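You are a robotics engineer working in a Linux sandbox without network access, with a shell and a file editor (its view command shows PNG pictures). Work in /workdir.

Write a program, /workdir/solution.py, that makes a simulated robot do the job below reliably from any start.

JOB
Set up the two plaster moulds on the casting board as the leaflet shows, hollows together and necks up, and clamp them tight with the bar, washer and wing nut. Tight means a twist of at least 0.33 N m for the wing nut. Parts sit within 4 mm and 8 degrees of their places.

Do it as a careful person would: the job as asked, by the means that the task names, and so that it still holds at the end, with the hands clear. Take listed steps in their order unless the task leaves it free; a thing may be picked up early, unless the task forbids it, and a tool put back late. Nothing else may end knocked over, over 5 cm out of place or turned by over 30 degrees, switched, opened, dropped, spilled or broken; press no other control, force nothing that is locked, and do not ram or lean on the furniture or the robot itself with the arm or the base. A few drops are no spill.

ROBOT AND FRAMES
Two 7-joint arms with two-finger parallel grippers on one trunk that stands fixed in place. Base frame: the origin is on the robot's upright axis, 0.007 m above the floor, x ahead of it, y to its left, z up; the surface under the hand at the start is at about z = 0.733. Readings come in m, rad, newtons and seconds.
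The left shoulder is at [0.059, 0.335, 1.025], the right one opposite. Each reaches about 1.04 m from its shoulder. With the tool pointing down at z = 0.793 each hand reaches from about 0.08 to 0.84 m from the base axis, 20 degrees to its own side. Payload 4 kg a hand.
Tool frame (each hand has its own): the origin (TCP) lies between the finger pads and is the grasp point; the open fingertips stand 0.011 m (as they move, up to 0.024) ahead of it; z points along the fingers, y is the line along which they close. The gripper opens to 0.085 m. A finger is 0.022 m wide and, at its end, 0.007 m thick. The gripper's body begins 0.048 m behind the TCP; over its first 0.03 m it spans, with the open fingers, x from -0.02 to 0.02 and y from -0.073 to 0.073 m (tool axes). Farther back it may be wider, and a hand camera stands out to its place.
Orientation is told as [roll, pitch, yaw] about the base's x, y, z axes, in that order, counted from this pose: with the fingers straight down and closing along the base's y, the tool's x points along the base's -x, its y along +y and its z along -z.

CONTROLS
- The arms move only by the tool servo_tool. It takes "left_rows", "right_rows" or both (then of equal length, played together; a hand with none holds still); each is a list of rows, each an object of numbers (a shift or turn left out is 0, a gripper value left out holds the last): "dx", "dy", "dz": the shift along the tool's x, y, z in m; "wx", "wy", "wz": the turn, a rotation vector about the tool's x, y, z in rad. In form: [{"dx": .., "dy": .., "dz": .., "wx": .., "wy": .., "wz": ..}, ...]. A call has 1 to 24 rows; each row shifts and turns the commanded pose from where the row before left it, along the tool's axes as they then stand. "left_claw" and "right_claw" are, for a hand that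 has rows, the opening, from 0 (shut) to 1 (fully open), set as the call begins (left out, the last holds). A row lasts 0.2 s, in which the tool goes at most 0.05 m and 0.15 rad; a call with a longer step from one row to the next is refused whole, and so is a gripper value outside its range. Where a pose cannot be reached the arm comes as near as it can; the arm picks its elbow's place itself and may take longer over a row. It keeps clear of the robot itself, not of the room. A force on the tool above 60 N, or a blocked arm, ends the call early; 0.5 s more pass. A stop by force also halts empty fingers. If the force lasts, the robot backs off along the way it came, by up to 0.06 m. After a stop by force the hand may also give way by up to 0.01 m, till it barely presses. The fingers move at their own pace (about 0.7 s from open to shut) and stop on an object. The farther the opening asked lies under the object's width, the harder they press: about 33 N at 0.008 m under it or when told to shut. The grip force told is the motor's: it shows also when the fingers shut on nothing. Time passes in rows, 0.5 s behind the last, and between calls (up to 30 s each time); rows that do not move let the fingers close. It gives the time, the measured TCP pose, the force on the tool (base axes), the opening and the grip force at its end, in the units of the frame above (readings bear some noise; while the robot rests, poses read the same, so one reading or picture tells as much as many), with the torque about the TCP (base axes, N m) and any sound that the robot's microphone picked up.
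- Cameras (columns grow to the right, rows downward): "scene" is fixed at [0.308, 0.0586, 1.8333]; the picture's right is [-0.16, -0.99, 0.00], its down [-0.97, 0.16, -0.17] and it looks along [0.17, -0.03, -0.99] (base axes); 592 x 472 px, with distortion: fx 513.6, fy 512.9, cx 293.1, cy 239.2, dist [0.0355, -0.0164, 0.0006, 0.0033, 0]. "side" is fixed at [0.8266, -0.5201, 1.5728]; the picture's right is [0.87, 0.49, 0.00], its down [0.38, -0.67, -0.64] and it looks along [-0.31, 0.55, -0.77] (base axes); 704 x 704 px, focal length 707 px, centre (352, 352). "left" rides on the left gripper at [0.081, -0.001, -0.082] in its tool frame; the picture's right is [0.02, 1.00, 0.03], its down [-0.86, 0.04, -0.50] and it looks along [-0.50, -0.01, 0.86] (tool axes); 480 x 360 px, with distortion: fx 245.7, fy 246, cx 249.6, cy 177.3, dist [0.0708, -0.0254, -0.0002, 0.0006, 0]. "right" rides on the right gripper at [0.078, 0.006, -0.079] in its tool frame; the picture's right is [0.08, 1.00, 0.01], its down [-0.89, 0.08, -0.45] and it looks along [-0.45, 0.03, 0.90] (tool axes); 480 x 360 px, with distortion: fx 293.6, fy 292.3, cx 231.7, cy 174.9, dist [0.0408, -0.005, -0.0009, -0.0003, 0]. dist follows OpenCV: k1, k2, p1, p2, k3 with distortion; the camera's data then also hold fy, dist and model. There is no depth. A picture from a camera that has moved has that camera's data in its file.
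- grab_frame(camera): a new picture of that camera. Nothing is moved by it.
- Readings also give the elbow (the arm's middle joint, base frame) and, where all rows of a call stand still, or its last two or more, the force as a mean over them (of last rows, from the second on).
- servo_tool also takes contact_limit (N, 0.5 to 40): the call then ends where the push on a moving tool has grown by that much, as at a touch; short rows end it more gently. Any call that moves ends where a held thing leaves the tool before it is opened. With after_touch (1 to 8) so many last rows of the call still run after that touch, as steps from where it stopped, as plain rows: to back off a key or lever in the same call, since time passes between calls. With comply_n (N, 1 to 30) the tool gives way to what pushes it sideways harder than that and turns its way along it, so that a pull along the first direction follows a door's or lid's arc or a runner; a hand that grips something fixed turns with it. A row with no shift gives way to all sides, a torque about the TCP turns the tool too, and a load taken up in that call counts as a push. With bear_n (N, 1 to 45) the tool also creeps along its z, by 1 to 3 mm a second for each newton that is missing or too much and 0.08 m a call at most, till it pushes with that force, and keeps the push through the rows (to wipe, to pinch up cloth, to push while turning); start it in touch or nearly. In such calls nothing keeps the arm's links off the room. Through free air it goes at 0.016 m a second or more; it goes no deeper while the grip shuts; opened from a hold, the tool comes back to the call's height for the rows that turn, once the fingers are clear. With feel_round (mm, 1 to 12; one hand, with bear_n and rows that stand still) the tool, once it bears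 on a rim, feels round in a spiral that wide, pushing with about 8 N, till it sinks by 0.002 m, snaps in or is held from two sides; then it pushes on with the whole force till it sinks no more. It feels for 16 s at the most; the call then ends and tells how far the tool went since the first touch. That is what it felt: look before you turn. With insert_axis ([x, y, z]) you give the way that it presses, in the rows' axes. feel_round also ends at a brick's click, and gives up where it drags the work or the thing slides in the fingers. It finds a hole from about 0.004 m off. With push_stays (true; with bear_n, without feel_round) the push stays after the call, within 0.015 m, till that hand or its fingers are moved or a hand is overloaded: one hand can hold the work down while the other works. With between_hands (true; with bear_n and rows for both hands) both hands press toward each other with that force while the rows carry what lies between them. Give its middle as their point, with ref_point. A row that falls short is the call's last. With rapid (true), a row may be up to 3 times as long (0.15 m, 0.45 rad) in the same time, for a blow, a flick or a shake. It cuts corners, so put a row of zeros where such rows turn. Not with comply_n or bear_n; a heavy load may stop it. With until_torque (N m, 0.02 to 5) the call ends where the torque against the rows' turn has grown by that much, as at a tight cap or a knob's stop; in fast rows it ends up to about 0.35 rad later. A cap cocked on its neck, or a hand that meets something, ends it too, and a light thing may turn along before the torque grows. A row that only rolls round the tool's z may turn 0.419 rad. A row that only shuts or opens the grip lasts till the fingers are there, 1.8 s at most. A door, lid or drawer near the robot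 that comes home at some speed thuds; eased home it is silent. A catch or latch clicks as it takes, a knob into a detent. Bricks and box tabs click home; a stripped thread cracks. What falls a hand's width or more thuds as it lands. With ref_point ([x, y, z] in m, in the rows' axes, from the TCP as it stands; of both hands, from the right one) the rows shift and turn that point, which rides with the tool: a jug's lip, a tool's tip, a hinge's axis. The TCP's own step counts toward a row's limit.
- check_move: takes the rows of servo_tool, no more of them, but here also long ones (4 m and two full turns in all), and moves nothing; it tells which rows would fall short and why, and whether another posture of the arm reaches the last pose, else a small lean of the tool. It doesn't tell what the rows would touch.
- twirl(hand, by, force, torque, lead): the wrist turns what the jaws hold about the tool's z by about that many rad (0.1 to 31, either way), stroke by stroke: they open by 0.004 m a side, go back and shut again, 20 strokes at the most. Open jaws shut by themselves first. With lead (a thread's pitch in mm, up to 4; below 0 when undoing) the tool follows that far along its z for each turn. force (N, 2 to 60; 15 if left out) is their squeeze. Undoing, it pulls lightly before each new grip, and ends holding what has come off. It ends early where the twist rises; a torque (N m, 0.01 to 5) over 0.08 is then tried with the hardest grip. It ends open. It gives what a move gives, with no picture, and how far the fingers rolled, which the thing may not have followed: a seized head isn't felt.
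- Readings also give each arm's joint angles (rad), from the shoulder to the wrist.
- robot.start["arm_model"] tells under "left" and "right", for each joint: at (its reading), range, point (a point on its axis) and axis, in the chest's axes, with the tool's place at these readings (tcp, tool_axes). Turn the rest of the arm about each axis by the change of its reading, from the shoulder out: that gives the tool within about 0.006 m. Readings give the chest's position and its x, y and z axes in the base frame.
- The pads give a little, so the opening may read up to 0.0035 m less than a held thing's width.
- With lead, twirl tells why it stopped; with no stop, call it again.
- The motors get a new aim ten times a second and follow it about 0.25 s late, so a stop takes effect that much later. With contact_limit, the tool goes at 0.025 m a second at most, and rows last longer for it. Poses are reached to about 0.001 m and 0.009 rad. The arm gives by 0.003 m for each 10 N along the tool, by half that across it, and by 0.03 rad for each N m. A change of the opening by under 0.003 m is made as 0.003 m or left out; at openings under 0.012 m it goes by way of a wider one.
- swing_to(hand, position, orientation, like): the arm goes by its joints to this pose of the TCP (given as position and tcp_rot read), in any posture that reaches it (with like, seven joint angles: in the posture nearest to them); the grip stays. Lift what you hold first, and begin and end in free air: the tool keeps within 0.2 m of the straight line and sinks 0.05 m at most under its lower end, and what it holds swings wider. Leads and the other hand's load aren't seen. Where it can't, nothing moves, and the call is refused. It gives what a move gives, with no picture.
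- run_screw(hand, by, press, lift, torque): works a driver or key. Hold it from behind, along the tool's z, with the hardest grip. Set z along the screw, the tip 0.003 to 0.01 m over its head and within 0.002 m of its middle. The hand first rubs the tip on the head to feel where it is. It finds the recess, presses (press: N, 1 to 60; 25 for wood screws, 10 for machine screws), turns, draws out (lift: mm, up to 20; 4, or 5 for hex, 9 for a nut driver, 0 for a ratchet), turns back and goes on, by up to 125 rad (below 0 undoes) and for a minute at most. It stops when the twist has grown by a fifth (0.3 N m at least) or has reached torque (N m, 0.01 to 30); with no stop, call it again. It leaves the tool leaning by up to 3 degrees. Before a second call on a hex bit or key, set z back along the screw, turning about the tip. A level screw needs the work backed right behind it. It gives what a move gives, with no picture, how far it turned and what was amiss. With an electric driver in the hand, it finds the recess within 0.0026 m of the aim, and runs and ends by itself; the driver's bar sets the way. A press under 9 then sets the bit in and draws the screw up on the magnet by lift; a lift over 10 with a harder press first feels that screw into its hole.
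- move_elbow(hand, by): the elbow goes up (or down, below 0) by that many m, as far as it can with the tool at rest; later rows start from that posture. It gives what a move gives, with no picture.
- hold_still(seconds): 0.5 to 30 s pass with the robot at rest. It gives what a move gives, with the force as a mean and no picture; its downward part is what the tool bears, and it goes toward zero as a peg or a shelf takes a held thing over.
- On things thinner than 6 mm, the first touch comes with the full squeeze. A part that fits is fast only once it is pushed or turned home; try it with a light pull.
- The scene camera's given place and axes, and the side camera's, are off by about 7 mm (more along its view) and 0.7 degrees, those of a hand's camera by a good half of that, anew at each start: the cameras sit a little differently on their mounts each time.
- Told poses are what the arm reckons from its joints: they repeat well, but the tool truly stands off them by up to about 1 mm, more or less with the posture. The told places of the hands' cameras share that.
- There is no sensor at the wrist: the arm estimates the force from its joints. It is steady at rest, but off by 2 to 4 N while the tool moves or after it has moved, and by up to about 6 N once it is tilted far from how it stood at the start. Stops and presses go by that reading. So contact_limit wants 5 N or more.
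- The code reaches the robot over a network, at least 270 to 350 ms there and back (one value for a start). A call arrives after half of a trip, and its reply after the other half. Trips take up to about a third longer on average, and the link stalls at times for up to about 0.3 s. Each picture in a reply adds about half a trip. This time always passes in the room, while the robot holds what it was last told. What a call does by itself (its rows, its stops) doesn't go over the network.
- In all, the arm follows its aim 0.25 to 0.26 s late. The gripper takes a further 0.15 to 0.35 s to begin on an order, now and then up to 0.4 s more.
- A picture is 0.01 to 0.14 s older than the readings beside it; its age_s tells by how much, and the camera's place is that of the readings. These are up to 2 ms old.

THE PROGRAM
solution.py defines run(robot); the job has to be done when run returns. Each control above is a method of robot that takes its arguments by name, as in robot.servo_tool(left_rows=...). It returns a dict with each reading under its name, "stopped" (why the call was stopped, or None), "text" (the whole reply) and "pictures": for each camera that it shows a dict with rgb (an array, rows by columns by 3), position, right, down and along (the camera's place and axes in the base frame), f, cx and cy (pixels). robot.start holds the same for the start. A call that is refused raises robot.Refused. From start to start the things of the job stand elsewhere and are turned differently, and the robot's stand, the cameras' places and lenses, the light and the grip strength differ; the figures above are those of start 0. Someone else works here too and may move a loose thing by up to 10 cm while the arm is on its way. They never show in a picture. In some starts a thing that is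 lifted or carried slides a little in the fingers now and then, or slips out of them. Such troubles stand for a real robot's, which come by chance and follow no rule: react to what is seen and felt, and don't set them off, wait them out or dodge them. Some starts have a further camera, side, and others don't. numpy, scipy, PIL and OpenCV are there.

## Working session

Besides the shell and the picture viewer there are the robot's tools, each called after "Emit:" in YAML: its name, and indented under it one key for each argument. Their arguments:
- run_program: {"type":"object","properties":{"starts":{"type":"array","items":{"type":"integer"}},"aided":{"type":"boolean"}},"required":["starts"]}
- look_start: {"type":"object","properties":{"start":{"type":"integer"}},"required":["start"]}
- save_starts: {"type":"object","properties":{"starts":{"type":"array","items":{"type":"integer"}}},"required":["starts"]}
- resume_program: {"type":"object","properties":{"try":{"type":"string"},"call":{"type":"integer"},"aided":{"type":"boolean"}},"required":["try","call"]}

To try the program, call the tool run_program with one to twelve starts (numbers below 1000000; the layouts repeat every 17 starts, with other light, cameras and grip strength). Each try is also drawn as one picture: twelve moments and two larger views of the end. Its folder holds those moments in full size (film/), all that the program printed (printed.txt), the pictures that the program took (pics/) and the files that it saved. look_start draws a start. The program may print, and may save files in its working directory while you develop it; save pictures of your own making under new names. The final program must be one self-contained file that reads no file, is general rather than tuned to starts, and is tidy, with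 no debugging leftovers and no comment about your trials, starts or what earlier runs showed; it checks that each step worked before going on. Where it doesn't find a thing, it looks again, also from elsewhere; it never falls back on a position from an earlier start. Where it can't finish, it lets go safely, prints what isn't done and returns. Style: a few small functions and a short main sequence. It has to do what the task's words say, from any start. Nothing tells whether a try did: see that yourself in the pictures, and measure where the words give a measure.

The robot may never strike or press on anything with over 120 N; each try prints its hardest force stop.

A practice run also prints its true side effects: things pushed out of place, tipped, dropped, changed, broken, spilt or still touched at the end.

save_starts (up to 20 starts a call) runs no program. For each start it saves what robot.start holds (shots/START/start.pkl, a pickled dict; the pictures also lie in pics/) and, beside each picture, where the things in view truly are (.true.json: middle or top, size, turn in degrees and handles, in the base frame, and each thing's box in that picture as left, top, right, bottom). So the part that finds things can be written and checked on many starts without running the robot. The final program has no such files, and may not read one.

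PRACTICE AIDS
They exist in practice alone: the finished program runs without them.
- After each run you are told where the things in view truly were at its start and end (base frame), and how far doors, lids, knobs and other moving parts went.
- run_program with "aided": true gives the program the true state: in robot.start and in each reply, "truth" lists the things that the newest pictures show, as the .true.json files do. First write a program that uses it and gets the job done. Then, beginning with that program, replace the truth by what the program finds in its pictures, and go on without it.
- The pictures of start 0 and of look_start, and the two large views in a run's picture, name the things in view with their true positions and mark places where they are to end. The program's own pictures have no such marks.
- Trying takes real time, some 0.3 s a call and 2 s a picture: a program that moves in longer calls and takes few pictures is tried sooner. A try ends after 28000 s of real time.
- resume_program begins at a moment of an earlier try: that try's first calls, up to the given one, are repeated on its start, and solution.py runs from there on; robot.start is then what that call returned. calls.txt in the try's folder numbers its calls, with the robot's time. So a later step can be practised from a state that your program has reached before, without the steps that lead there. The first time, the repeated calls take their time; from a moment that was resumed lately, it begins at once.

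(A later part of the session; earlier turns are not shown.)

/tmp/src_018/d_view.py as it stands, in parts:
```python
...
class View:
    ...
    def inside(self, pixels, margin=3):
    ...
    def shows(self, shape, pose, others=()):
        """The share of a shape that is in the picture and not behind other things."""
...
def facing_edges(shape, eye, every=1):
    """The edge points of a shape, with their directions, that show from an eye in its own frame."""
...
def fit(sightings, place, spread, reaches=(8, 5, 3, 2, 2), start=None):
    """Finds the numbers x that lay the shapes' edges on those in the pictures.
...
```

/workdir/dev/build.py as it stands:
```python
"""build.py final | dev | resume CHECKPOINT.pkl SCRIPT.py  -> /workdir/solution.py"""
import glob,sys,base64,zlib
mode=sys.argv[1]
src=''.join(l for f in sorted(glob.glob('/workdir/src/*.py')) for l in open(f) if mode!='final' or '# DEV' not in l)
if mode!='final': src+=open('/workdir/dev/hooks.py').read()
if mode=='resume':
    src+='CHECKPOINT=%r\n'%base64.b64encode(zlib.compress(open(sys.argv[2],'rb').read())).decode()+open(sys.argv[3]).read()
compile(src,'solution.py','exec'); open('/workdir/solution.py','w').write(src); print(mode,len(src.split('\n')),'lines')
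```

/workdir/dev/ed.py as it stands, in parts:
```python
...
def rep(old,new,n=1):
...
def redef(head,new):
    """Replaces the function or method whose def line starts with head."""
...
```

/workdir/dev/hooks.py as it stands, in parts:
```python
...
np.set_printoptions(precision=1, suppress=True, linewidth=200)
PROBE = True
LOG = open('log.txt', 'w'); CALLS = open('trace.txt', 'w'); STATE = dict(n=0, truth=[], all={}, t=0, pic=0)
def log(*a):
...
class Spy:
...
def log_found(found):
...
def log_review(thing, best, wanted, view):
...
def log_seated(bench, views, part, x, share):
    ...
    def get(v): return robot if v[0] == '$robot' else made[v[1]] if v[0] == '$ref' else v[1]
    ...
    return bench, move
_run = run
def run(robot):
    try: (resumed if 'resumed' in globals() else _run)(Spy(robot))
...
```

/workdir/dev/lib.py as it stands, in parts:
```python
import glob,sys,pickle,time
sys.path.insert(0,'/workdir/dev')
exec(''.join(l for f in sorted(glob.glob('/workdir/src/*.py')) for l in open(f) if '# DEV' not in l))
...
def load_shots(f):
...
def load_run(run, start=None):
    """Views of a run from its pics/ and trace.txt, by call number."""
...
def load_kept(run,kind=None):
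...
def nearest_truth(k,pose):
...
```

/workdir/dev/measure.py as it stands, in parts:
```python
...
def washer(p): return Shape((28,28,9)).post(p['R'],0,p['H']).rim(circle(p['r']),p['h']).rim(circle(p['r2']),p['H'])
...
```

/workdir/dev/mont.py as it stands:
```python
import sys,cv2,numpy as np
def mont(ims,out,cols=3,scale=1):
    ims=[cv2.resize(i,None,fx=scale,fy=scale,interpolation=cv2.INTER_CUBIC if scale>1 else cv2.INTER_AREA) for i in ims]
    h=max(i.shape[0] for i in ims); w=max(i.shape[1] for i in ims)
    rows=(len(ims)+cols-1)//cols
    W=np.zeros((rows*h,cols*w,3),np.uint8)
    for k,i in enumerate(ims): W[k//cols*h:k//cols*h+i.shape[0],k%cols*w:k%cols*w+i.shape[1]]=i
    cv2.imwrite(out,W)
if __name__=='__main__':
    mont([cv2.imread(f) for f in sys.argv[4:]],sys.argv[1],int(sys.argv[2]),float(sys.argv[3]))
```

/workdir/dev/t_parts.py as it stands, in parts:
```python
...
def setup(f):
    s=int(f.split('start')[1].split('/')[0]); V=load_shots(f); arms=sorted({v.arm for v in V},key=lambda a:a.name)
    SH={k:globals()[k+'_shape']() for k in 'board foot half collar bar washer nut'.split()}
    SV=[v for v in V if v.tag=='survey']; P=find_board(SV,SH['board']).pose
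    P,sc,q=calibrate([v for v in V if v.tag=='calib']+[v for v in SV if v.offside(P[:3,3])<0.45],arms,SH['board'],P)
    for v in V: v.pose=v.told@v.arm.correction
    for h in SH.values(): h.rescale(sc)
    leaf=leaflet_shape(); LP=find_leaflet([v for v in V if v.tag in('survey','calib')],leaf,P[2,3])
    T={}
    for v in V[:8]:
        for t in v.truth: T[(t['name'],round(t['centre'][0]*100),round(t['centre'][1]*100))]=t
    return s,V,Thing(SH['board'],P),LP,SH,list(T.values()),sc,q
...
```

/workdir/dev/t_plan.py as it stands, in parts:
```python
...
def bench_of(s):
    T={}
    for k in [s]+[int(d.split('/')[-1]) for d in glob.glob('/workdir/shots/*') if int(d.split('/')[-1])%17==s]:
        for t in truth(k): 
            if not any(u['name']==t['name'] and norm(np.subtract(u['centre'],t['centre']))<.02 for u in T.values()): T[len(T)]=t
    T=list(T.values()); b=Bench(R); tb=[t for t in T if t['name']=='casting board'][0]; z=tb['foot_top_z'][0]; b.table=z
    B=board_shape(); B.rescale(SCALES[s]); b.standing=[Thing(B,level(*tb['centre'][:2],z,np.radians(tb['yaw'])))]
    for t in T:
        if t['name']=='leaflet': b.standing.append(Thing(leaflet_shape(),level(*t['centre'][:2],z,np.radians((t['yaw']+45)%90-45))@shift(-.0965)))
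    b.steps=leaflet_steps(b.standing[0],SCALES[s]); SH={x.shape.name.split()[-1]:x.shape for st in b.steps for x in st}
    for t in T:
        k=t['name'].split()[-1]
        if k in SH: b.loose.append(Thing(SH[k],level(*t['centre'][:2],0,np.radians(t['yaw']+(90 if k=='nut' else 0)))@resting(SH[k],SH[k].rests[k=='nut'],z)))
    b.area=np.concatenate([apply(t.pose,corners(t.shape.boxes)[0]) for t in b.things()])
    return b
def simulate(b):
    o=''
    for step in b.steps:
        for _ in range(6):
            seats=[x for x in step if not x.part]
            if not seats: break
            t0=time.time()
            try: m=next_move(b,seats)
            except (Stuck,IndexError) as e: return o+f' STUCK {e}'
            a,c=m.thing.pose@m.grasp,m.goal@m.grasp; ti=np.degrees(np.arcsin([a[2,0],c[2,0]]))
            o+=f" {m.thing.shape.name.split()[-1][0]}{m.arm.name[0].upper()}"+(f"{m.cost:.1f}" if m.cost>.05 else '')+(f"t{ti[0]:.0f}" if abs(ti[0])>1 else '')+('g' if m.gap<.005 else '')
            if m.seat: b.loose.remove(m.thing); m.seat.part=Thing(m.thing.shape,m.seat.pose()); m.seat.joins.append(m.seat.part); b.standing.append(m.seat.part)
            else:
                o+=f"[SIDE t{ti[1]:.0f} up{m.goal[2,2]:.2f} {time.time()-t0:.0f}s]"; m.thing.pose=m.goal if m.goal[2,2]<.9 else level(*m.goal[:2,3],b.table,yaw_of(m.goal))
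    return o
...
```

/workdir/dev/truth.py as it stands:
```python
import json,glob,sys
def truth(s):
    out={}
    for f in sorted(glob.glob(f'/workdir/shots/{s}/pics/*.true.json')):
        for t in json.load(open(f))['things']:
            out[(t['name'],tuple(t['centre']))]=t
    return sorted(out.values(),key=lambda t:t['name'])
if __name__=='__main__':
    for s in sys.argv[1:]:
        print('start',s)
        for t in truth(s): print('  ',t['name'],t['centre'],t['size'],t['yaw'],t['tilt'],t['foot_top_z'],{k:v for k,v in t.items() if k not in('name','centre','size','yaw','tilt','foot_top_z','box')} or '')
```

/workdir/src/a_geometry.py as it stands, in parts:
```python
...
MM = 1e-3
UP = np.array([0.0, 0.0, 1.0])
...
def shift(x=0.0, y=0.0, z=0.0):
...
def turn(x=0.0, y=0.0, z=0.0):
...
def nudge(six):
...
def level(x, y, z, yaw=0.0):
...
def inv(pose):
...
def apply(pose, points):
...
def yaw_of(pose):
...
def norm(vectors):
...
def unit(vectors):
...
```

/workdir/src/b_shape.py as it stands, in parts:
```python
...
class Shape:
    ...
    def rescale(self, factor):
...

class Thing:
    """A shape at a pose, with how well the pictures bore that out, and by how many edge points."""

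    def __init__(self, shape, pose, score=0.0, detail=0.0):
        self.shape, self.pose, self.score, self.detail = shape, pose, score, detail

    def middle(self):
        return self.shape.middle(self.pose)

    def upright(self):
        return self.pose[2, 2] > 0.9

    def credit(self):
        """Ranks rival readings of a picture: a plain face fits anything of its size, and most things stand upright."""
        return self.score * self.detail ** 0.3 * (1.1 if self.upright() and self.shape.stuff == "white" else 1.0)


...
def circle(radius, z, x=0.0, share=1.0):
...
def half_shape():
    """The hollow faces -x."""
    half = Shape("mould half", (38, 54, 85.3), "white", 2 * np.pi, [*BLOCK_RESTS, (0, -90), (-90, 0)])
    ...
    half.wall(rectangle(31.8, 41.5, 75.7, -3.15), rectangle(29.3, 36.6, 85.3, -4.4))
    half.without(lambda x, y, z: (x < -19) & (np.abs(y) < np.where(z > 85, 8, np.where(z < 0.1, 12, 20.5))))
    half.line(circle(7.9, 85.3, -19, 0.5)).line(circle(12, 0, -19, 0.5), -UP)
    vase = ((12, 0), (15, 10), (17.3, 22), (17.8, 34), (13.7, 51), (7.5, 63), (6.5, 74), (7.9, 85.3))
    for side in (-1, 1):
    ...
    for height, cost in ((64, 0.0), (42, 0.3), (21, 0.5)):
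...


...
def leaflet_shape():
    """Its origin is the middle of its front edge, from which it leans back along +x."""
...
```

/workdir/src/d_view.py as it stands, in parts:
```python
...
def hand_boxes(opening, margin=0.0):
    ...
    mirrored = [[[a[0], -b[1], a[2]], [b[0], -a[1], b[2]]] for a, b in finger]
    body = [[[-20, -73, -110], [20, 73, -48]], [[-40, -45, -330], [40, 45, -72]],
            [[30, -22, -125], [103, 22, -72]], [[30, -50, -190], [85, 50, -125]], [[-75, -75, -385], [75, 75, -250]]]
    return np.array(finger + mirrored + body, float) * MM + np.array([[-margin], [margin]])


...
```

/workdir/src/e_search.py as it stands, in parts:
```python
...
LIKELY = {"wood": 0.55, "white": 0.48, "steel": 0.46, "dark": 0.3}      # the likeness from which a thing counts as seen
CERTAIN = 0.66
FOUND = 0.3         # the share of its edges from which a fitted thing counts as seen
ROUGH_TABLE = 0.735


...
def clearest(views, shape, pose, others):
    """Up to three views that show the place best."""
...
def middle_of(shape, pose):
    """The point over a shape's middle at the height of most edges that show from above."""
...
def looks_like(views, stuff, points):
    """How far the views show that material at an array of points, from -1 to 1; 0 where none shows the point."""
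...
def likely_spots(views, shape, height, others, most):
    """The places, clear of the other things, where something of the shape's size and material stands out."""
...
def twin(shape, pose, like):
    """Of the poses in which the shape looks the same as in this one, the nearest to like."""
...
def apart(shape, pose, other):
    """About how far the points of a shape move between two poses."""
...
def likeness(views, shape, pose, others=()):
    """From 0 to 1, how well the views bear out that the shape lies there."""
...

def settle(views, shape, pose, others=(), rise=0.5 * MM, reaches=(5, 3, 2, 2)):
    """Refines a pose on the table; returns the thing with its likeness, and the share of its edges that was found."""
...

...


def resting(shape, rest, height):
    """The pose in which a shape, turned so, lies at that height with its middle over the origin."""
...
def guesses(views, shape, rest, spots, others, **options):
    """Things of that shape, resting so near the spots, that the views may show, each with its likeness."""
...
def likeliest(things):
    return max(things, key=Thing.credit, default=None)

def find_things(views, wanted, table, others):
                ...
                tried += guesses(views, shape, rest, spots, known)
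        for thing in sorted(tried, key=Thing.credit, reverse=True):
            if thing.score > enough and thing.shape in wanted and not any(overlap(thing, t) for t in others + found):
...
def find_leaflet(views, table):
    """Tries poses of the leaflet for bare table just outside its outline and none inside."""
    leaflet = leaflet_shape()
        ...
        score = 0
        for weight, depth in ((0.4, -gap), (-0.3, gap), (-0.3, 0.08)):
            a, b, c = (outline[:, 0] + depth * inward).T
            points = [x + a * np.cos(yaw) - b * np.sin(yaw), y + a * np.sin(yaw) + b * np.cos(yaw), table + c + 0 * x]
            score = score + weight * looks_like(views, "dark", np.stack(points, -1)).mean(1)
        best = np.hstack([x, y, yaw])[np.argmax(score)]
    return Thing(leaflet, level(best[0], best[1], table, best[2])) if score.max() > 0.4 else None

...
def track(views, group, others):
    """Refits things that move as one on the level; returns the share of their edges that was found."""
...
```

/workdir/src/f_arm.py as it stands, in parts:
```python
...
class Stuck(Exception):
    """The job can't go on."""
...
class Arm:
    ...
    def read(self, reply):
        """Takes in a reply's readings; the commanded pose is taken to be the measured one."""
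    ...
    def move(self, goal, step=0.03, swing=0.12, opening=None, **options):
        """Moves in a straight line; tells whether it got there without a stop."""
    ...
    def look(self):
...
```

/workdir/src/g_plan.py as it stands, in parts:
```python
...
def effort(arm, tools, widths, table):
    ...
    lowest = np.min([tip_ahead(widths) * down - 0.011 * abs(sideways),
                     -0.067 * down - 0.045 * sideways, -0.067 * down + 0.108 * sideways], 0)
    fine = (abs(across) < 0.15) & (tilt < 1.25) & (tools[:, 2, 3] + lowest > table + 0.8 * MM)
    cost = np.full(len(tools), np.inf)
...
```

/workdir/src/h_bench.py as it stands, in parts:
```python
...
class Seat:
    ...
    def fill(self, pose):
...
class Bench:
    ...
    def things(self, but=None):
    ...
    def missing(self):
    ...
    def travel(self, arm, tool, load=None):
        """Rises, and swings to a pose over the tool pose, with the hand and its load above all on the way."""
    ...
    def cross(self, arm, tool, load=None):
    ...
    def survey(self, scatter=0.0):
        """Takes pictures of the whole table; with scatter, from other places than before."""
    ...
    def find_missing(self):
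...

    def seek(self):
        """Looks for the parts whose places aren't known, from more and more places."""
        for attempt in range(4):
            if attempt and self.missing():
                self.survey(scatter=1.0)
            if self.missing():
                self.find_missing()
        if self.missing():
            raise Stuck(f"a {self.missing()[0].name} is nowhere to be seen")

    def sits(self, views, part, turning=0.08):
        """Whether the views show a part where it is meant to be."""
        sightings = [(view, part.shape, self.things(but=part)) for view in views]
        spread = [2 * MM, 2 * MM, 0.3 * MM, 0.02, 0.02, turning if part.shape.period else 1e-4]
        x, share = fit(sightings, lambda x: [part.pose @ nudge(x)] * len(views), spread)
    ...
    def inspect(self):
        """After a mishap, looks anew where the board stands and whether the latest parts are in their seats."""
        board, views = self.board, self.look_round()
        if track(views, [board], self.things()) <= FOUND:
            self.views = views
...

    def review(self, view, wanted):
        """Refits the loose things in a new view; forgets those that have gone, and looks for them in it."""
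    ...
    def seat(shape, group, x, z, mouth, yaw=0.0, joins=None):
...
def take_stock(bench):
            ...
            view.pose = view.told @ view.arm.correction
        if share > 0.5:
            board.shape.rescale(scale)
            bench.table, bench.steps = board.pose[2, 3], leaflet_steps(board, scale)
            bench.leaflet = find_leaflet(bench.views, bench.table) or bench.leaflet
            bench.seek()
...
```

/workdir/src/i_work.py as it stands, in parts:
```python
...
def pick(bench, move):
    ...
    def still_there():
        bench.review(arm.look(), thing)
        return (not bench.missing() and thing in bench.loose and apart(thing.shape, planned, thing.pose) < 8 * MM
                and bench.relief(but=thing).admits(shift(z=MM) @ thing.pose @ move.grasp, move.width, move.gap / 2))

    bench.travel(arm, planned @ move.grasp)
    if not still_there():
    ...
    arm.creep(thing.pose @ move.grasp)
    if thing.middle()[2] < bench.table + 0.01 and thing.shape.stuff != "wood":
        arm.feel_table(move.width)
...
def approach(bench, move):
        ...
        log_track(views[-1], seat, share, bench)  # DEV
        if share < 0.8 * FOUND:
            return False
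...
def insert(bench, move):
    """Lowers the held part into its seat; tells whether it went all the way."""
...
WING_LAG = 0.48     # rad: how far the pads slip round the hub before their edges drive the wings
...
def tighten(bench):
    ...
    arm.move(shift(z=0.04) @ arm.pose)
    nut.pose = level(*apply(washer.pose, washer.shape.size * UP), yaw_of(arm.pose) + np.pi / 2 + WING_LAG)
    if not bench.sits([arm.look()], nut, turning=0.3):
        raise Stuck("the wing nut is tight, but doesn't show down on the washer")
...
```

```bash
cd /workdir && export OMP_NUM_THREADS=1 OPENBLAS_NUM_THREADS=1; cat > /tmp/e5.py <<'E'
import sys; sys.path.insert(0,'/workdir/dev')
from ed import *
rep("""[[-40, -45, -330], [40, 45, -72]],
""","""[[-41, -45, -330], [41, 45, -72]], [[-56, -18, -122], [-30, 18, -72]],
""")
rep("-0.067 * down - 0.045 * sideways","-0.067 * down - 0.061 * sideways")
rep("np.where(z < 0.1, 12, 20.5)","np.where(z < 0.1, 11, 20.5)")
rep("circle(12, 0, -19, 0.5)","circle(10.75, 0, -19, 0.5)")
rep("vase = ((12, 0),","vase = ((10.75, 0),")
redef("class Thing:",'''
class Thing:
    """A shape at a pose. Score is its likeness to the pictures; credit ranks it against rival readings of them."""

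    def __init__(self, shape, pose, score=0.0, credit=0.0):
        self.shape, self.pose, self.score, self.credit = shape, pose, score, credit

    def middle(self):
        return self.shape.middle(self.pose)

    def upright(self):
        return self.pose[2, 2] > 0.9
''')
redef("def settle(",'''
def settle(views, shape, pose, others=(), rise=0.5 * MM, lean=1e-4, reaches=(5, 3, 2, 2)):
    """Refines a pose; returns the thing with its likeness, and the share of its edges that was found."""
    def place(x):
        return [shift(*shape.middle(pose)) @ nudge(x) @ shift(*-shape.middle(pose)) @ pose] * 3

    sightings = [(view, shape, others) for view in clearest(views, shape, pose, others)]
    if not sightings:
        return Thing(shape, pose), 0.0
    spin = 0.2 if shape.period or pose[2, 2] < 0.9 else 1e-4
    x, share = fit(sightings, place, [0.01, 0.01, rise, lean, lean, spin], reaches)
    pose = place(x)[0]
    score = likeness(views, shape, pose, others)
    detail = np.mean([len(facing_edges(shape, apply(inv(pose), view.pose[:3, 3]))) for view, _, _ in sightings])
    return Thing(shape, pose, score, score * detail * share ** 2), share
''')
rep("key=Thing.credit, default=None","key=lambda thing: thing.credit, default=None")
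rep("sorted(tried, key=Thing.credit, reverse=True)","sorted(tried, key=lambda thing: -thing.credit)")
rep('''"""Tries poses of the leaflet for bare table just outside its outline and none inside."""''','''"""Tries poses of the leaflet for paper just inside its outline, none outside, and no bare table within."""''')
rep("for weight, depth in ((0.4, -gap), (-0.3, gap), (-0.3, 0.08)):",'for weight, stuff, depth in ((-0.4, "white", -gap), (0.3, "white", gap), (-0.3, "dark", 0.08)):')
rep('looks_like(views, "dark", np.stack','looks_like(views, stuff, np.stack')
rep("        best = np.hstack([x, y, yaw])[np.argmax(score)]\n","        best = np.hstack([x, y, yaw])[np.argmax(score)]\n")
rep("    return Thing(leaflet, level(best[0], best[1], table, best[2])) if","    return Thing(leaflet, level(best[0], best[1], table, best[2]), score.max()) if")
E
python3 /tmp/e5.py; sed -i 's/r.append((t.score,(share-.35)\*n))/r.append((t.score,t.credit\/(t.score+1e-9)+1e-9))/' /tmp/t.py; cat > /tmp/t.py <<'E'
import sys; sys.path.insert(0,'/workdir/dev')
from lib import *
rows=[]
for run in sorted(glob.glob('/workdir/runs/019*')):
    if '16' in run[-2:]: continue
    for k in load_kept(run,'review'):
        sh,v=k['shape'],k['view']
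        if sh.name!='mould half': continue
        P=k['fitted']; F=P@shift(z=sh.size[2])@turn(x=np.pi); r=[settle([v],sh,pose)[0].credit+1e-9 for pose in (P,F)]
        rows.append((nearest_truth(k,P)['tilt'],norm(v.pose[:3,3]-apply(P,[0,0,.085])),r[0]/r[1]))
R=np.array(rows)
for lo,hi in((0,.15),(.15,.21),(.21,1)):
    for tilt in (0,180):
        r=R[(R[:,0]==tilt)&(R[:,1]>lo)&(R[:,1]<=hi)]
        if len(r): print(lo,tilt,len(r),np.percentile(r[:,2],[0,10,50,100]))
E
cat > /tmp/t2.py <<'E'
import sys; sys.path.insert(0,'/workdir/dev')
from lib import *
for run in sorted(glob.glob('/workdir/runs/01[89]*')):
    V,arms=load_run(run); s=int(run.split('start')[1]); T=[t for d in glob.glob('/workdir/shots/*') if int(d.split('/')[-1])%17==s for t in truth(d.split('/')[-1])]
    z=[t for t in truth(s) if t['name']=='casting board'][0]['foot_top_z'][0]; L=[t for t in T if t['name']=='leaflet'][:1]; vs=list(V.values()); o=''
    for views in [vs[:8]]+([vs[14:22],vs[22:30]] if s==16 else [vs[:14]]):
        f=find_leaflet(views,z)
        o+=' | None' if not f else ' | %.2f '%f.score+str(((apply(f.pose,[.0965,0,0])[:2]-(L[0]['centre'][:2] if L else 0))*1000).round())+' %.0f'%(np.degrees(yaw_of(f.pose))-(L[0]['yaw']+90 if L else 0))
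    print(s,o,flush=True)
E
python3 /tmp/t.py & python3 /tmp/t2.py > /tmp/o2.txt; wait; cat /tmp/o2.txt
```

```text
0 0 32 [1.13 1.29 2.57 3.06]
0 180 1 [0.66 0.66 0.66 0.66]
0.15 0 24 [1.22 1.25 2.6  2.85]
0.15 180 1 [0.87 0.87 0.87 0.87]
0.21 0 28 [1.16 1.21 2.2  2.49]
0.21 180 1 [0.84 0.84 0.84 0.84]
0  | 0.55 [ 6. 22.] -1 | 0.62 [6. 4.] 1
1  | 0.68 [921. 197.] 2 | 0.62 [926. 197.] 0
10  | 0.59 [ 203. -583.] -11 | 0.53 [-3.  0.] 0
2  | 0.70 [-2.  1.] 0 | 0.72 [-2.  1.] 0
4  | 0.68 [ 5. 38.] -1 | 0.62 [ 5. 38.] -1
5  | 0.69 [-1. -6.] -1 | 0.42 [31. 59.] 19
6  | 0.60 [ 882. -115.] -8 | None
7  | 0.70 [ 4. -3.] 0 | None
11  | 0.59 [-7. 15.] -0 | 0.56 [-7. 15.] -0
12  | 0.67 [2. 1.] 1 | 0.66 [3. 3.] 1
13  | 0.71 [855.  68.] 9 | 0.73 [858.  61.] 9
14  | 0.51 [-4.  8.] -1 | 0.65 [-1. -2.] 0
15  | 0.58 [ 2. -8.] 0 | 0.58 [ 2. -8.] 0
16  | 0.82 [-3.  1.] -0 | 0.45 [ 7. 66.] 13 | 0.76 [-2.  7.] -0
8  | 0.68 [891. 120.] 1 | 0.70 [893. 125.] 1
9  | 0.77 [ 3. 11.] -0 | 0.72 [ 5. -1.] -0
```

```bash
cd /workdir && export OMP_NUM_THREADS=1 OPENBLAS_NUM_THREADS=1; cat > /tmp/e6.py <<'E'
import sys; sys.path.insert(0,'/workdir/dev')
from ed import *
redef("def find_leaflet(",'''
def find_leaflet(views, table):
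    """Tries poses of the leaflet for no paper just outside its outline, and no bare table inside."""
    leaflet = leaflet_shape()
    outline = leaflet.edges[::5]
    inward = unit(np.cross(outline[:, 1], [0.89, 0, -0.45]))
    random, best = np.random.default_rng(0), np.array([[0.7, 0.0, 0.0]])
    for spread, count, gap in (([0.35, 0.5, 0.7], 20000, 0.04), ([0.03, 0.08, 0.15], 10000, 0.015),
                               ([0.015, 0.03, 0.05], 5000, 0.005)):
        tried = random.choice(best, count) + random.uniform(-1, 1, (count, 3)) * spread
        (x, y, yaw), score = tried.T[..., None], 0
        for weight, stuff, depth in ((0.2, "dark", -gap), (-0.2, "white", -gap), (-0.3, "dark", gap),
                                     (-0.3, "dark", 0.08)):
            a, b, c = (outline[:, 0] + depth * inward).T
            points = [x + a * np.cos(yaw) - b * np.sin(yaw), y + a * np.sin(yaw) + b * np.cos(yaw), table + c + 0 * x]
            score = score + weight * looks_like(views, stuff, np.stack(points, -1)).mean(1)
        best = tried[np.argsort(-score)[:30]]
    return Thing(leaflet, level(*best[0, :2], table, best[0, 2]), score.max()) if score.max() > 0.35 else None
''')
E
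python3 /tmp/e6.py; cat >> /tmp/t2.py <<'E'
for f in sorted(glob.glob('/workdir/runs/00[67]*/shots.pkl')):
    V=load_shots(f); s=int(f.split('start')[1].split('/')[0]); T=[t for d in glob.glob('/workdir/shots/*') if int(d.split('/')[-1])%17==s%17 for t in truth(d.split('/')[-1])]
    z=[t for v in V for t in v.truth if t['name']=='casting board'][0]['foot_top_z'][0]; L=[t for t in T if t['name']=='leaflet'][:1]
    f=find_leaflet([v for v in V if v.tag=='survey'],z)
    print(s,'None' if not f else '%.2f '%f.score+str(((apply(f.pose,[.0965,0,0])[:2]-(L[0]['centre'][:2] if L else 0))*1000).round())+' %.0f'%(np.degrees(yaw_of(f.pose))-(L[0]['yaw']+90 if L else 0)),end='; ')
E
cp /tmp/t2.py dev/t_leaflet.py; python3 /tmp/t2.py
```

```text
0  | 0.68 [7. 4.] -0 | 0.65 [6. 4.] 0
1  | 0.69 [925. 203.] 4 | 0.61 [925. 197.] 3
10  | 0.57 [-2.  2.] 0 | 0.55 [-4. -5.] -0
2  | 0.71 [-3. -2.] -1 | 0.70 [-2. -0.] 0
4  | 0.67 [ 3. 39.] -1 | 0.64 [ 3. 36.] -1
5  | 0.70 [-0. -5.] -0 | 0.59 [-1. -4.] -1
6  | 0.62 [ 883. -108.] -8 | 0.59 [ 883. -108.] -8
7  | 0.70 [ 4. -2.] 1 | 0.71 [ 4. -5.] 0
11  | 0.61 [-7. 15.] -1 | 0.57 [-6. 13.] -1
12  | 0.65 [1. 5.] 2 | 0.70 [2. 1.] 1
13  | 0.75 [857.  64.] 9 | 0.75 [857.  65.] 9
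14  | 0.52 [ 5. 11.] 2 | 0.65 [-1. -1.] -0
15  | 0.61 [ 3. -5.] 0 | 0.61 [ 3. -4.] 0
16  | 0.83 [-3.  3.] 0 | 0.69 [-0. 10.] -0 | 0.74 [-0.  5.] -1
8  | 0.70 [890. 118.] 1 | 0.72 [893. 123.] 0
9  | 0.77 [ 4. -5.] -0 | 0.73 [ 5. -4.] -0
1 0.91 [932. 148.] 4; 15 0.81 [-3. -6.] -1; 18 0.76 [930. 147.] 2; 27 0.83 [ 3. -2.] -0; 3 0.75 [ 2. -1.] -1; 5 0.75 [ 3. -6.] 0; 11 0.88 [-2. -3.] -0; 16 0.82 [-3.  0.] -0; 23 0.70 [878. -99.] -9; 31 0.86 [-1. -0.] -1; 8 0.75 [895. 123.] 2; 9 0.82 [ 1. -3.] -0; 
```

```bash
cd /workdir && export OMP_NUM_THREADS=1 OPENBLAS_NUM_THREADS=1; cat > /tmp/e7.py <<'E'
import sys; sys.path.insert(0,'/workdir/dev')
from ed import *
rep("def find_leaflet(",'''def find_propped(views, shape, board, others):
    """Looks for a shape that has come to lie on the board, or leans on something."""
    tried, leans = [], [(0, 0), (0.22, 0), (-0.22, 0), (0, 0.22), (0, -0.22)]
    for rest, (height, lean) in itertools.product(shape.rests, itertools.product((0.0, 0.02), leans)):
        pose = resting(shape, turn(*lean) @ rest, board.pose[2, 3] + height)
        if not any(lean):
            spots = likely_spots(views, shape, middle_of(shape, pose)[2], [t for t in others if t is not board], 3)
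        tried += guesses(views, shape, pose, spots, others, rise=0.01, lean=0.2, reaches=(8, 6, 4, 3, 2, 2))
    return likeliest(thing for thing in tried if thing.score > LIKELY[shape.stuff])


def find_leaflet(''')
redef("    def seek(",'''
    def seek(self):
        """Looks for the parts whose places aren't known, from more and more places."""
        for look_again in (None, self.survey, self.look_round, lambda: self.survey(1.0), lambda: self.survey(1.0)):
            if look_again and self.missing():
                look_again()
            if self.missing():
                self.find_missing()
            for shape in self.missing() if len(self.views) > 14 else ():
                self.loose += filter(None, [find_propped(self.views, shape, self.board, self.things())])
                log("propped?"), log_found(self.loose[-1:])  # DEV
        if self.missing():
            raise Stuck(f"a {self.missing()[0].name} is nowhere to be seen")
''')
redef("    def sits(",'''
    def sits(self, views, part, spin=0.01):
        """Whether the views show a part within 4 mm and 8 degrees of where it is meant to be."""
        def place(x):
            return [part.pose @ shift(z=part.shape.size[2]) @ nudge(x) @ shift(z=-part.shape.size[2])] * len(views)

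        sightings = [(view, part.shape, self.things(but=part)) for view in views]
        x, share = fit(sightings, place, [2 * MM, 2 * MM, 0.3 * MM, 0.005, 0.005, spin if part.shape.period else 1e-4])
        log_seated(self, views, part, x, share)  # DEV
        return share > PLAIN and norm(x[:3]) < 4 * MM and norm(x[3:]) < max(np.radians(8), 2 * spin)
''')
rep("ROUGH_TABLE = 0.735\n","PLAIN = 0.39        # the same, where the edges of its neighbours may stand in for its own\nROUGH_TABLE = 0.735\n")
rep("        if track(views, [board], self.things()) <= FOUND:","        if track(views, [board], self.things()) < PLAIN:")
rep("if share < 0.8 * FOUND:","if share < FOUND:")
redef("    def review(",'''
    def refit(self, view, thing, thorough):
        """The best reading of a loose thing from a new view; if thorough, also of how it lies."""
        shape, others = thing.shape, self.things(but=thing)
        best, share = settle([view], shape, thing.pose, others, reaches=(7, 5, 3, 2, 2))
        STATE["scores"] = best.score, share  # DEV
        best.score, best.credit = max(best.score, share - 0.1), 1.07 * best.credit
        rests = [thing.pose] if best.score < CERTAIN else []
        if thorough and view.shows(shape, thing.pose, others) > 0.9:
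            rests += [resting(shape, rest, self.table) for rest in shape.rests]
        rivals = [rival for rest in rests for rival in guesses([view], shape, rest, [thing.middle()], others)]
        return likeliest([best, *(rival for rival in rivals if rival.score > 0.85 * LIKELY[shape.stuff])])

    def review(self, view, wanted):
        """Refits the things near the wanted one; forgets those that have gone, and looks for them in the view."""
        self.views.append(view)
        for thing in list(self.loose):
            shape, near = thing.shape, norm(thing.middle() - wanted.middle()) < 0.22
            if near and view.shows(shape, thing.pose, self.things(but=thing)) > (0.5 if thing is wanted else 0.9):
                best = self.refit(view, thing, thorough=thing is wanted)
                log_review(thing, best, thing is wanted, view)  # DEV
                if best.score < 0.85 * LIKELY[shape.stuff]:
                    self.loose.remove(thing)
                    self.views = [view]
                elif thing is wanted or apart(shape, thing.pose, best.pose) > 5 * MM and best.score > CERTAIN:
                    thing.pose = twin(shape, best.pose, thing.pose)
        if self.missing():
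            self.find_missing()

    def board_gone(self, view):
        board = Thing(self.board.shape, self.board.pose)
        others = self.things(but=self.board)
        return view.shows(board.shape, board.pose, others) > 0.4 and track([view], [board], others) < FOUND
''')
rep("        if share > 0.5:\n            board.shape.rescale(scale)\n","        board.shape.rescale(scale)\n        if share > 0.5 and not any(map(bench.board_gone, views)):\n")
rep("""        bench.review(arm.look(), thing)
        return (""","""        bench.review(arm.look(), thing)
        if bench.board_gone(bench.views[-1]):
            log("BOARD GONE")  # DEV
            return bench.inspect()
        return (""")
rep("""    if thing.middle()[2] < bench.table + 0.01 and thing.shape.stuff != "wood":""","""    if thing.shape.stuff == "dark" or thing.shape.stuff == "steel" and not thing.upright():""")
rep("fine = (abs(across) < 0.15)","fine = (abs(across) < 0.45)")
rep("""    nut.pose = level(*apply(washer.pose, washer.shape.size * UP), yaw_of(arm.pose) + np.pi / 2 + WING_LAG)
    if not bench.sits([arm.look()], nut, turning=0.3):""","""    views, height = [arm.look()], washer.pose[2, 3] + washer.shape.size[2]
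    track(views, [bench.board], bench.things())
    nut.pose = level(*bench.board.pose[:2, 3], height, yaw_of(arm.pose) + np.pi / 2 + WING_LAG)
    if not bench.sits(views, nut, spin=0.3):""")
rep("PROBE = True\n","PROBE = False\nDROP = 0.3\n")
rep("_run = run\n",'''_deliver = deliver
def deliver(bench, move):
    rng = STATE.setdefault('rng', np.random.default_rng(int(bench.table * 1e7))); arm = move.arm
    if move.seat and STATE.get('dropped') is not move.seat and rng.random() < DROP:
        STATE['dropped'] = move.seat; f = rng.uniform(0.2, 0.8); a, b = arm.pose[:3, 3].copy(), (move.goal @ move.grasp)[:3, 3]; d = (b - a) * [1, 1, 0]
        bench.travel(arm, shift(*(d * f - unit(d) * 0.03)) @ arm.pose @ turn(*rng.uniform(-0.25, 0.25, 2)), move)
        arm.holding = 0.0; arm.move(shift(*(unit(d) * 0.05)) @ arm.pose, step=0.012, opening=move.width + 0.015)
        arm.robot.hold_still(seconds=1.0); v = arm.look(); log('TEST release', move.thing.shape.name, [(t['centre'], t['tilt']) for t in STATE['truth'] if t['tilt'] and (t['name'] != 'wing nut' or move.thing.shape.name == 'wing nut')])
        raise Dropped
    _deliver(bench, move)
_run = run
''')
E
python3 /tmp/e7.py; python3 dev/build.py dev; cd dev; sed -i "s/P=find_board(SV,SH\['board'\]).pose/P=find_board(SV,SH['board'],[.723,.747],.02).pose/; s/,leaf,P\[2,3\])/,P[2,3])/" t_parts.py; python3 - <<'E'
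s=open('t_plan.py').read()
s=s.replace("b.standing=[Thing(B,level(*tb['centre'][:2],z,np.radians(tb['yaw'])))]","b.board=Thing(B,level(*tb['centre'][:2],z,np.radians(tb['yaw'])))").replace("b.standing.append(Thing(leaflet_shape(),level(*t['centre'][:2],z,np.radians((t['yaw']+45)%90-45))@shift(-.0965)))","b.leaflet=Thing(leaflet_shape(),level(*t['centre'][:2],z,np.radians((t['yaw']+45)%90-45))@shift(-.0965))").replace("b.standing[0]","b.board").replace("m.seat.part=Thing(m.thing.shape,m.seat.pose()); m.seat.joins.append(m.seat.part); b.standing.append(m.seat.part)","m.seat.fill(m.goal)").replace("('g' if m.gap<.005 else '')","('g' if m.gap<.005 else '')+('W' if m.width>.065 else '')")
open('t_plan.py','w').write(s)
E
python3 t_parts.py > /tmp/parts.txt 2>&1 & python3 t_plan.py $(seq 0 16); wait; cat /tmp/parts.txt
```

```text
dev 1602 lines
0 13  fL0.1t-5 fL0.1t-5 hL hL hL hR0.3t10 cR cR0.2t-15 bL wR0.1t5 nL1.5t-40[SIDE t55 up0.94 1s] nL
1 12  fL0.1t-5 fR0.3 hL hL hL hL cL cR bL wL0.2t5 nR0.6t-10[SIDE t-10 up-0.42 1s] nL1.5t-40[SIDE t55 up0.94 0s] nL
2 13  fL0.1t-5 fR0.1t-5 hL hL hR hL cR cL bL wL0.1t5 nL0.3t5[SIDE t5 up-0.42 1s] nL1.5t-40[SIDE t55 up0.94 0s] nR
3 13  fL0.1 fR0.1 hL hR hR hR0.1t5 cL cR bL wL0.1t-5 nR1.5t-40[SIDE t55 up0.94 1s] nL
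4 13  fL fR hL hR hR hR0.2t-5 cL cR bL wL nL0.1[SIDE t0 up-0.42 1s] nL1.5t-40[SIDE t55 up0.94 0s] nR
5 13  fL0.1t-5 fL0.1t-5 hR hL hR hL cL cR bL wL nL1.7t-40[SIDE t55 up0.94 0s] nL
6 12  fL0.1 fR0.1 hL hR hR hL0.3t-15[SIDE t-15 up1.00 1s] hR cL cR0.1t-5 bR wR nL0.1[SIDE t0 up-0.42 1s] nL1.5t-40[SIDE t55 up0.94 0s] nR
7 13  fR fL0.1t-5 hR hL hL hR cL cL bL wL nL0.1[SIDE t-0 up-0.42 1s] nL1.5t-40[SIDE t55 up0.94 0s] nL
8 12  fL0.1t-5 fR0.1t-5 hL hL hL hL0.1 cR cL bL wL nL1.5t-40[SIDE t55 up0.94 0s] nL
9 13  fL fL0.1 hL hR hR hL cL cR bL wR nL0.1[SIDE t0 up-0.42 1s] nL1.5t-40[SIDE t55 up0.94 0s] nL
10 13  fR fL hL hL0.1t-5 hL hR0.1t-5 cL cL bL wL nL1.5t-35[SIDE t60 up0.94 0s] nL
11 13  fL fL0.1t-5 hL hL hL hR cR cR bL wL nL0.1[SIDE t-0 up-0.42 1s] nL1.5t-40[SIDE t55 up0.94 0s] nL
12 13  fR fL hL hL hR hR0.2t10 cL cL bL wL nR0.1[SIDE t-0 up-0.42 1s] nR1.5t-40[SIDE t55 up0.94 1s] nL
13 12  fR0.1t-5 fL0.1t-5 hL hL hL hR0.1t5 cL cR bL wL nL1.5t-40[SIDE t55 up0.94 0s] nL
14 13  fL fL hL hR0.1t-5 hR0.1t5 hL0.1t10 cL cR0.2t-10 bL wR0.1t-5 nR1.5t-40[SIDE t55 up0.94 1s] nL
15 13  fL0.1 fL0.1 hL hL hR hL cR cR bL wL nR1.5t-40[SIDE t55 up0.94 1s] nR
16 13  fR fL hL hL hL hR cL cL bL wR nR1.5t-40[SIDE t55 up0.94 0s] nL
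1 [0.67 0.33 0.14] sc 0.12% q0.75 11 b0.95 f0.89 f0.90 c0.86 c0.87 h0.85 h0.78 h0.74 h0.79 n0.74 w0.58 7 19s
15 [ 0.16 -0.07 -1.35] sc 0.53% q0.75 11 b0.92 c0.86 h0.82 h0.75 h0.72 h0.75 c0.80(!3 1) f0.74 f0.84 n0.58 w0.55 6 23s
18 [-0.3   0.04  0.15] sc 0.11% q0.76 11 b0.94 f0.88 h0.88 c0.85 h0.84 f0.84 h0.82 c0.84 h0.80 n0.71 w0.72 6 17s
27 [-0.28  0.23 -0.17] sc 0.01% q0.76 11 b0.93 f0.87 h0.83 f0.80 h0.82 c0.82 h0.81 h0.77 c0.81 n0.69 w0.56 6 16s
3 [ 0.18 -0.1  -0.58] sc 0.38% q0.73 11 b0.90 f0.92 f0.89 c0.84 h0.84 h0.85 c0.82 h0.84 h0.82 n0.66 w0.56 7 17s
5 [-0.54 -0.95 -0.07] sc 0.22% q0.78 11 b0.92 f0.89 c0.87 h0.77 f0.87 h0.75 h0.84 c0.83 h0.78 n0.76 w0.82 6 16s
11 [-0.07  0.57 -0.23] sc 0.15% q0.78 11 b0.97 f0.84 f0.92 h0.80 c0.85 c0.77 h0.66 h0.59 h0.64 n0.75 w0.67 6 25s
16 [-0.91  0.54 -1.11] sc 0.34% q0.75 11 b0.93 f0.89 f0.87 h0.83 h0.78 h0.84 h0.78 c0.84 c0.83 n0.74 w0.58 6 17s
23 [-0.2  -0.3  -0.45] sc 0.06% q0.78 11 b0.94 f0.89 f0.91 c0.87 c0.80 h0.77 h0.80 h0.76 h0.72 n0.74 w0.51 7 18s
31 [-0.23  0.45  0.64] sc -0.06% q0.72 11 b0.96 c0.88 c0.86 h0.84 f0.86 f0.78 h0.75 h0.84 h0.81 n0.71 w0.70 6 18s
8 [-0.   0.  -0.1] sc 0.08% q0.79 11 b0.95 f0.84 h0.85 h0.84 c0.83 f0.79 c0.76 h0.80 h0.77 n0.73 w0.59 6 18s
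9 [ 0.55 -0.29  0.14] sc 0.37% q0.76 11 b0.94 f0.91 f0.89 c0.88 c0.86 h0.73 h0.77 h0.85 h0.77 n0.79 w0.78 7 17s
```

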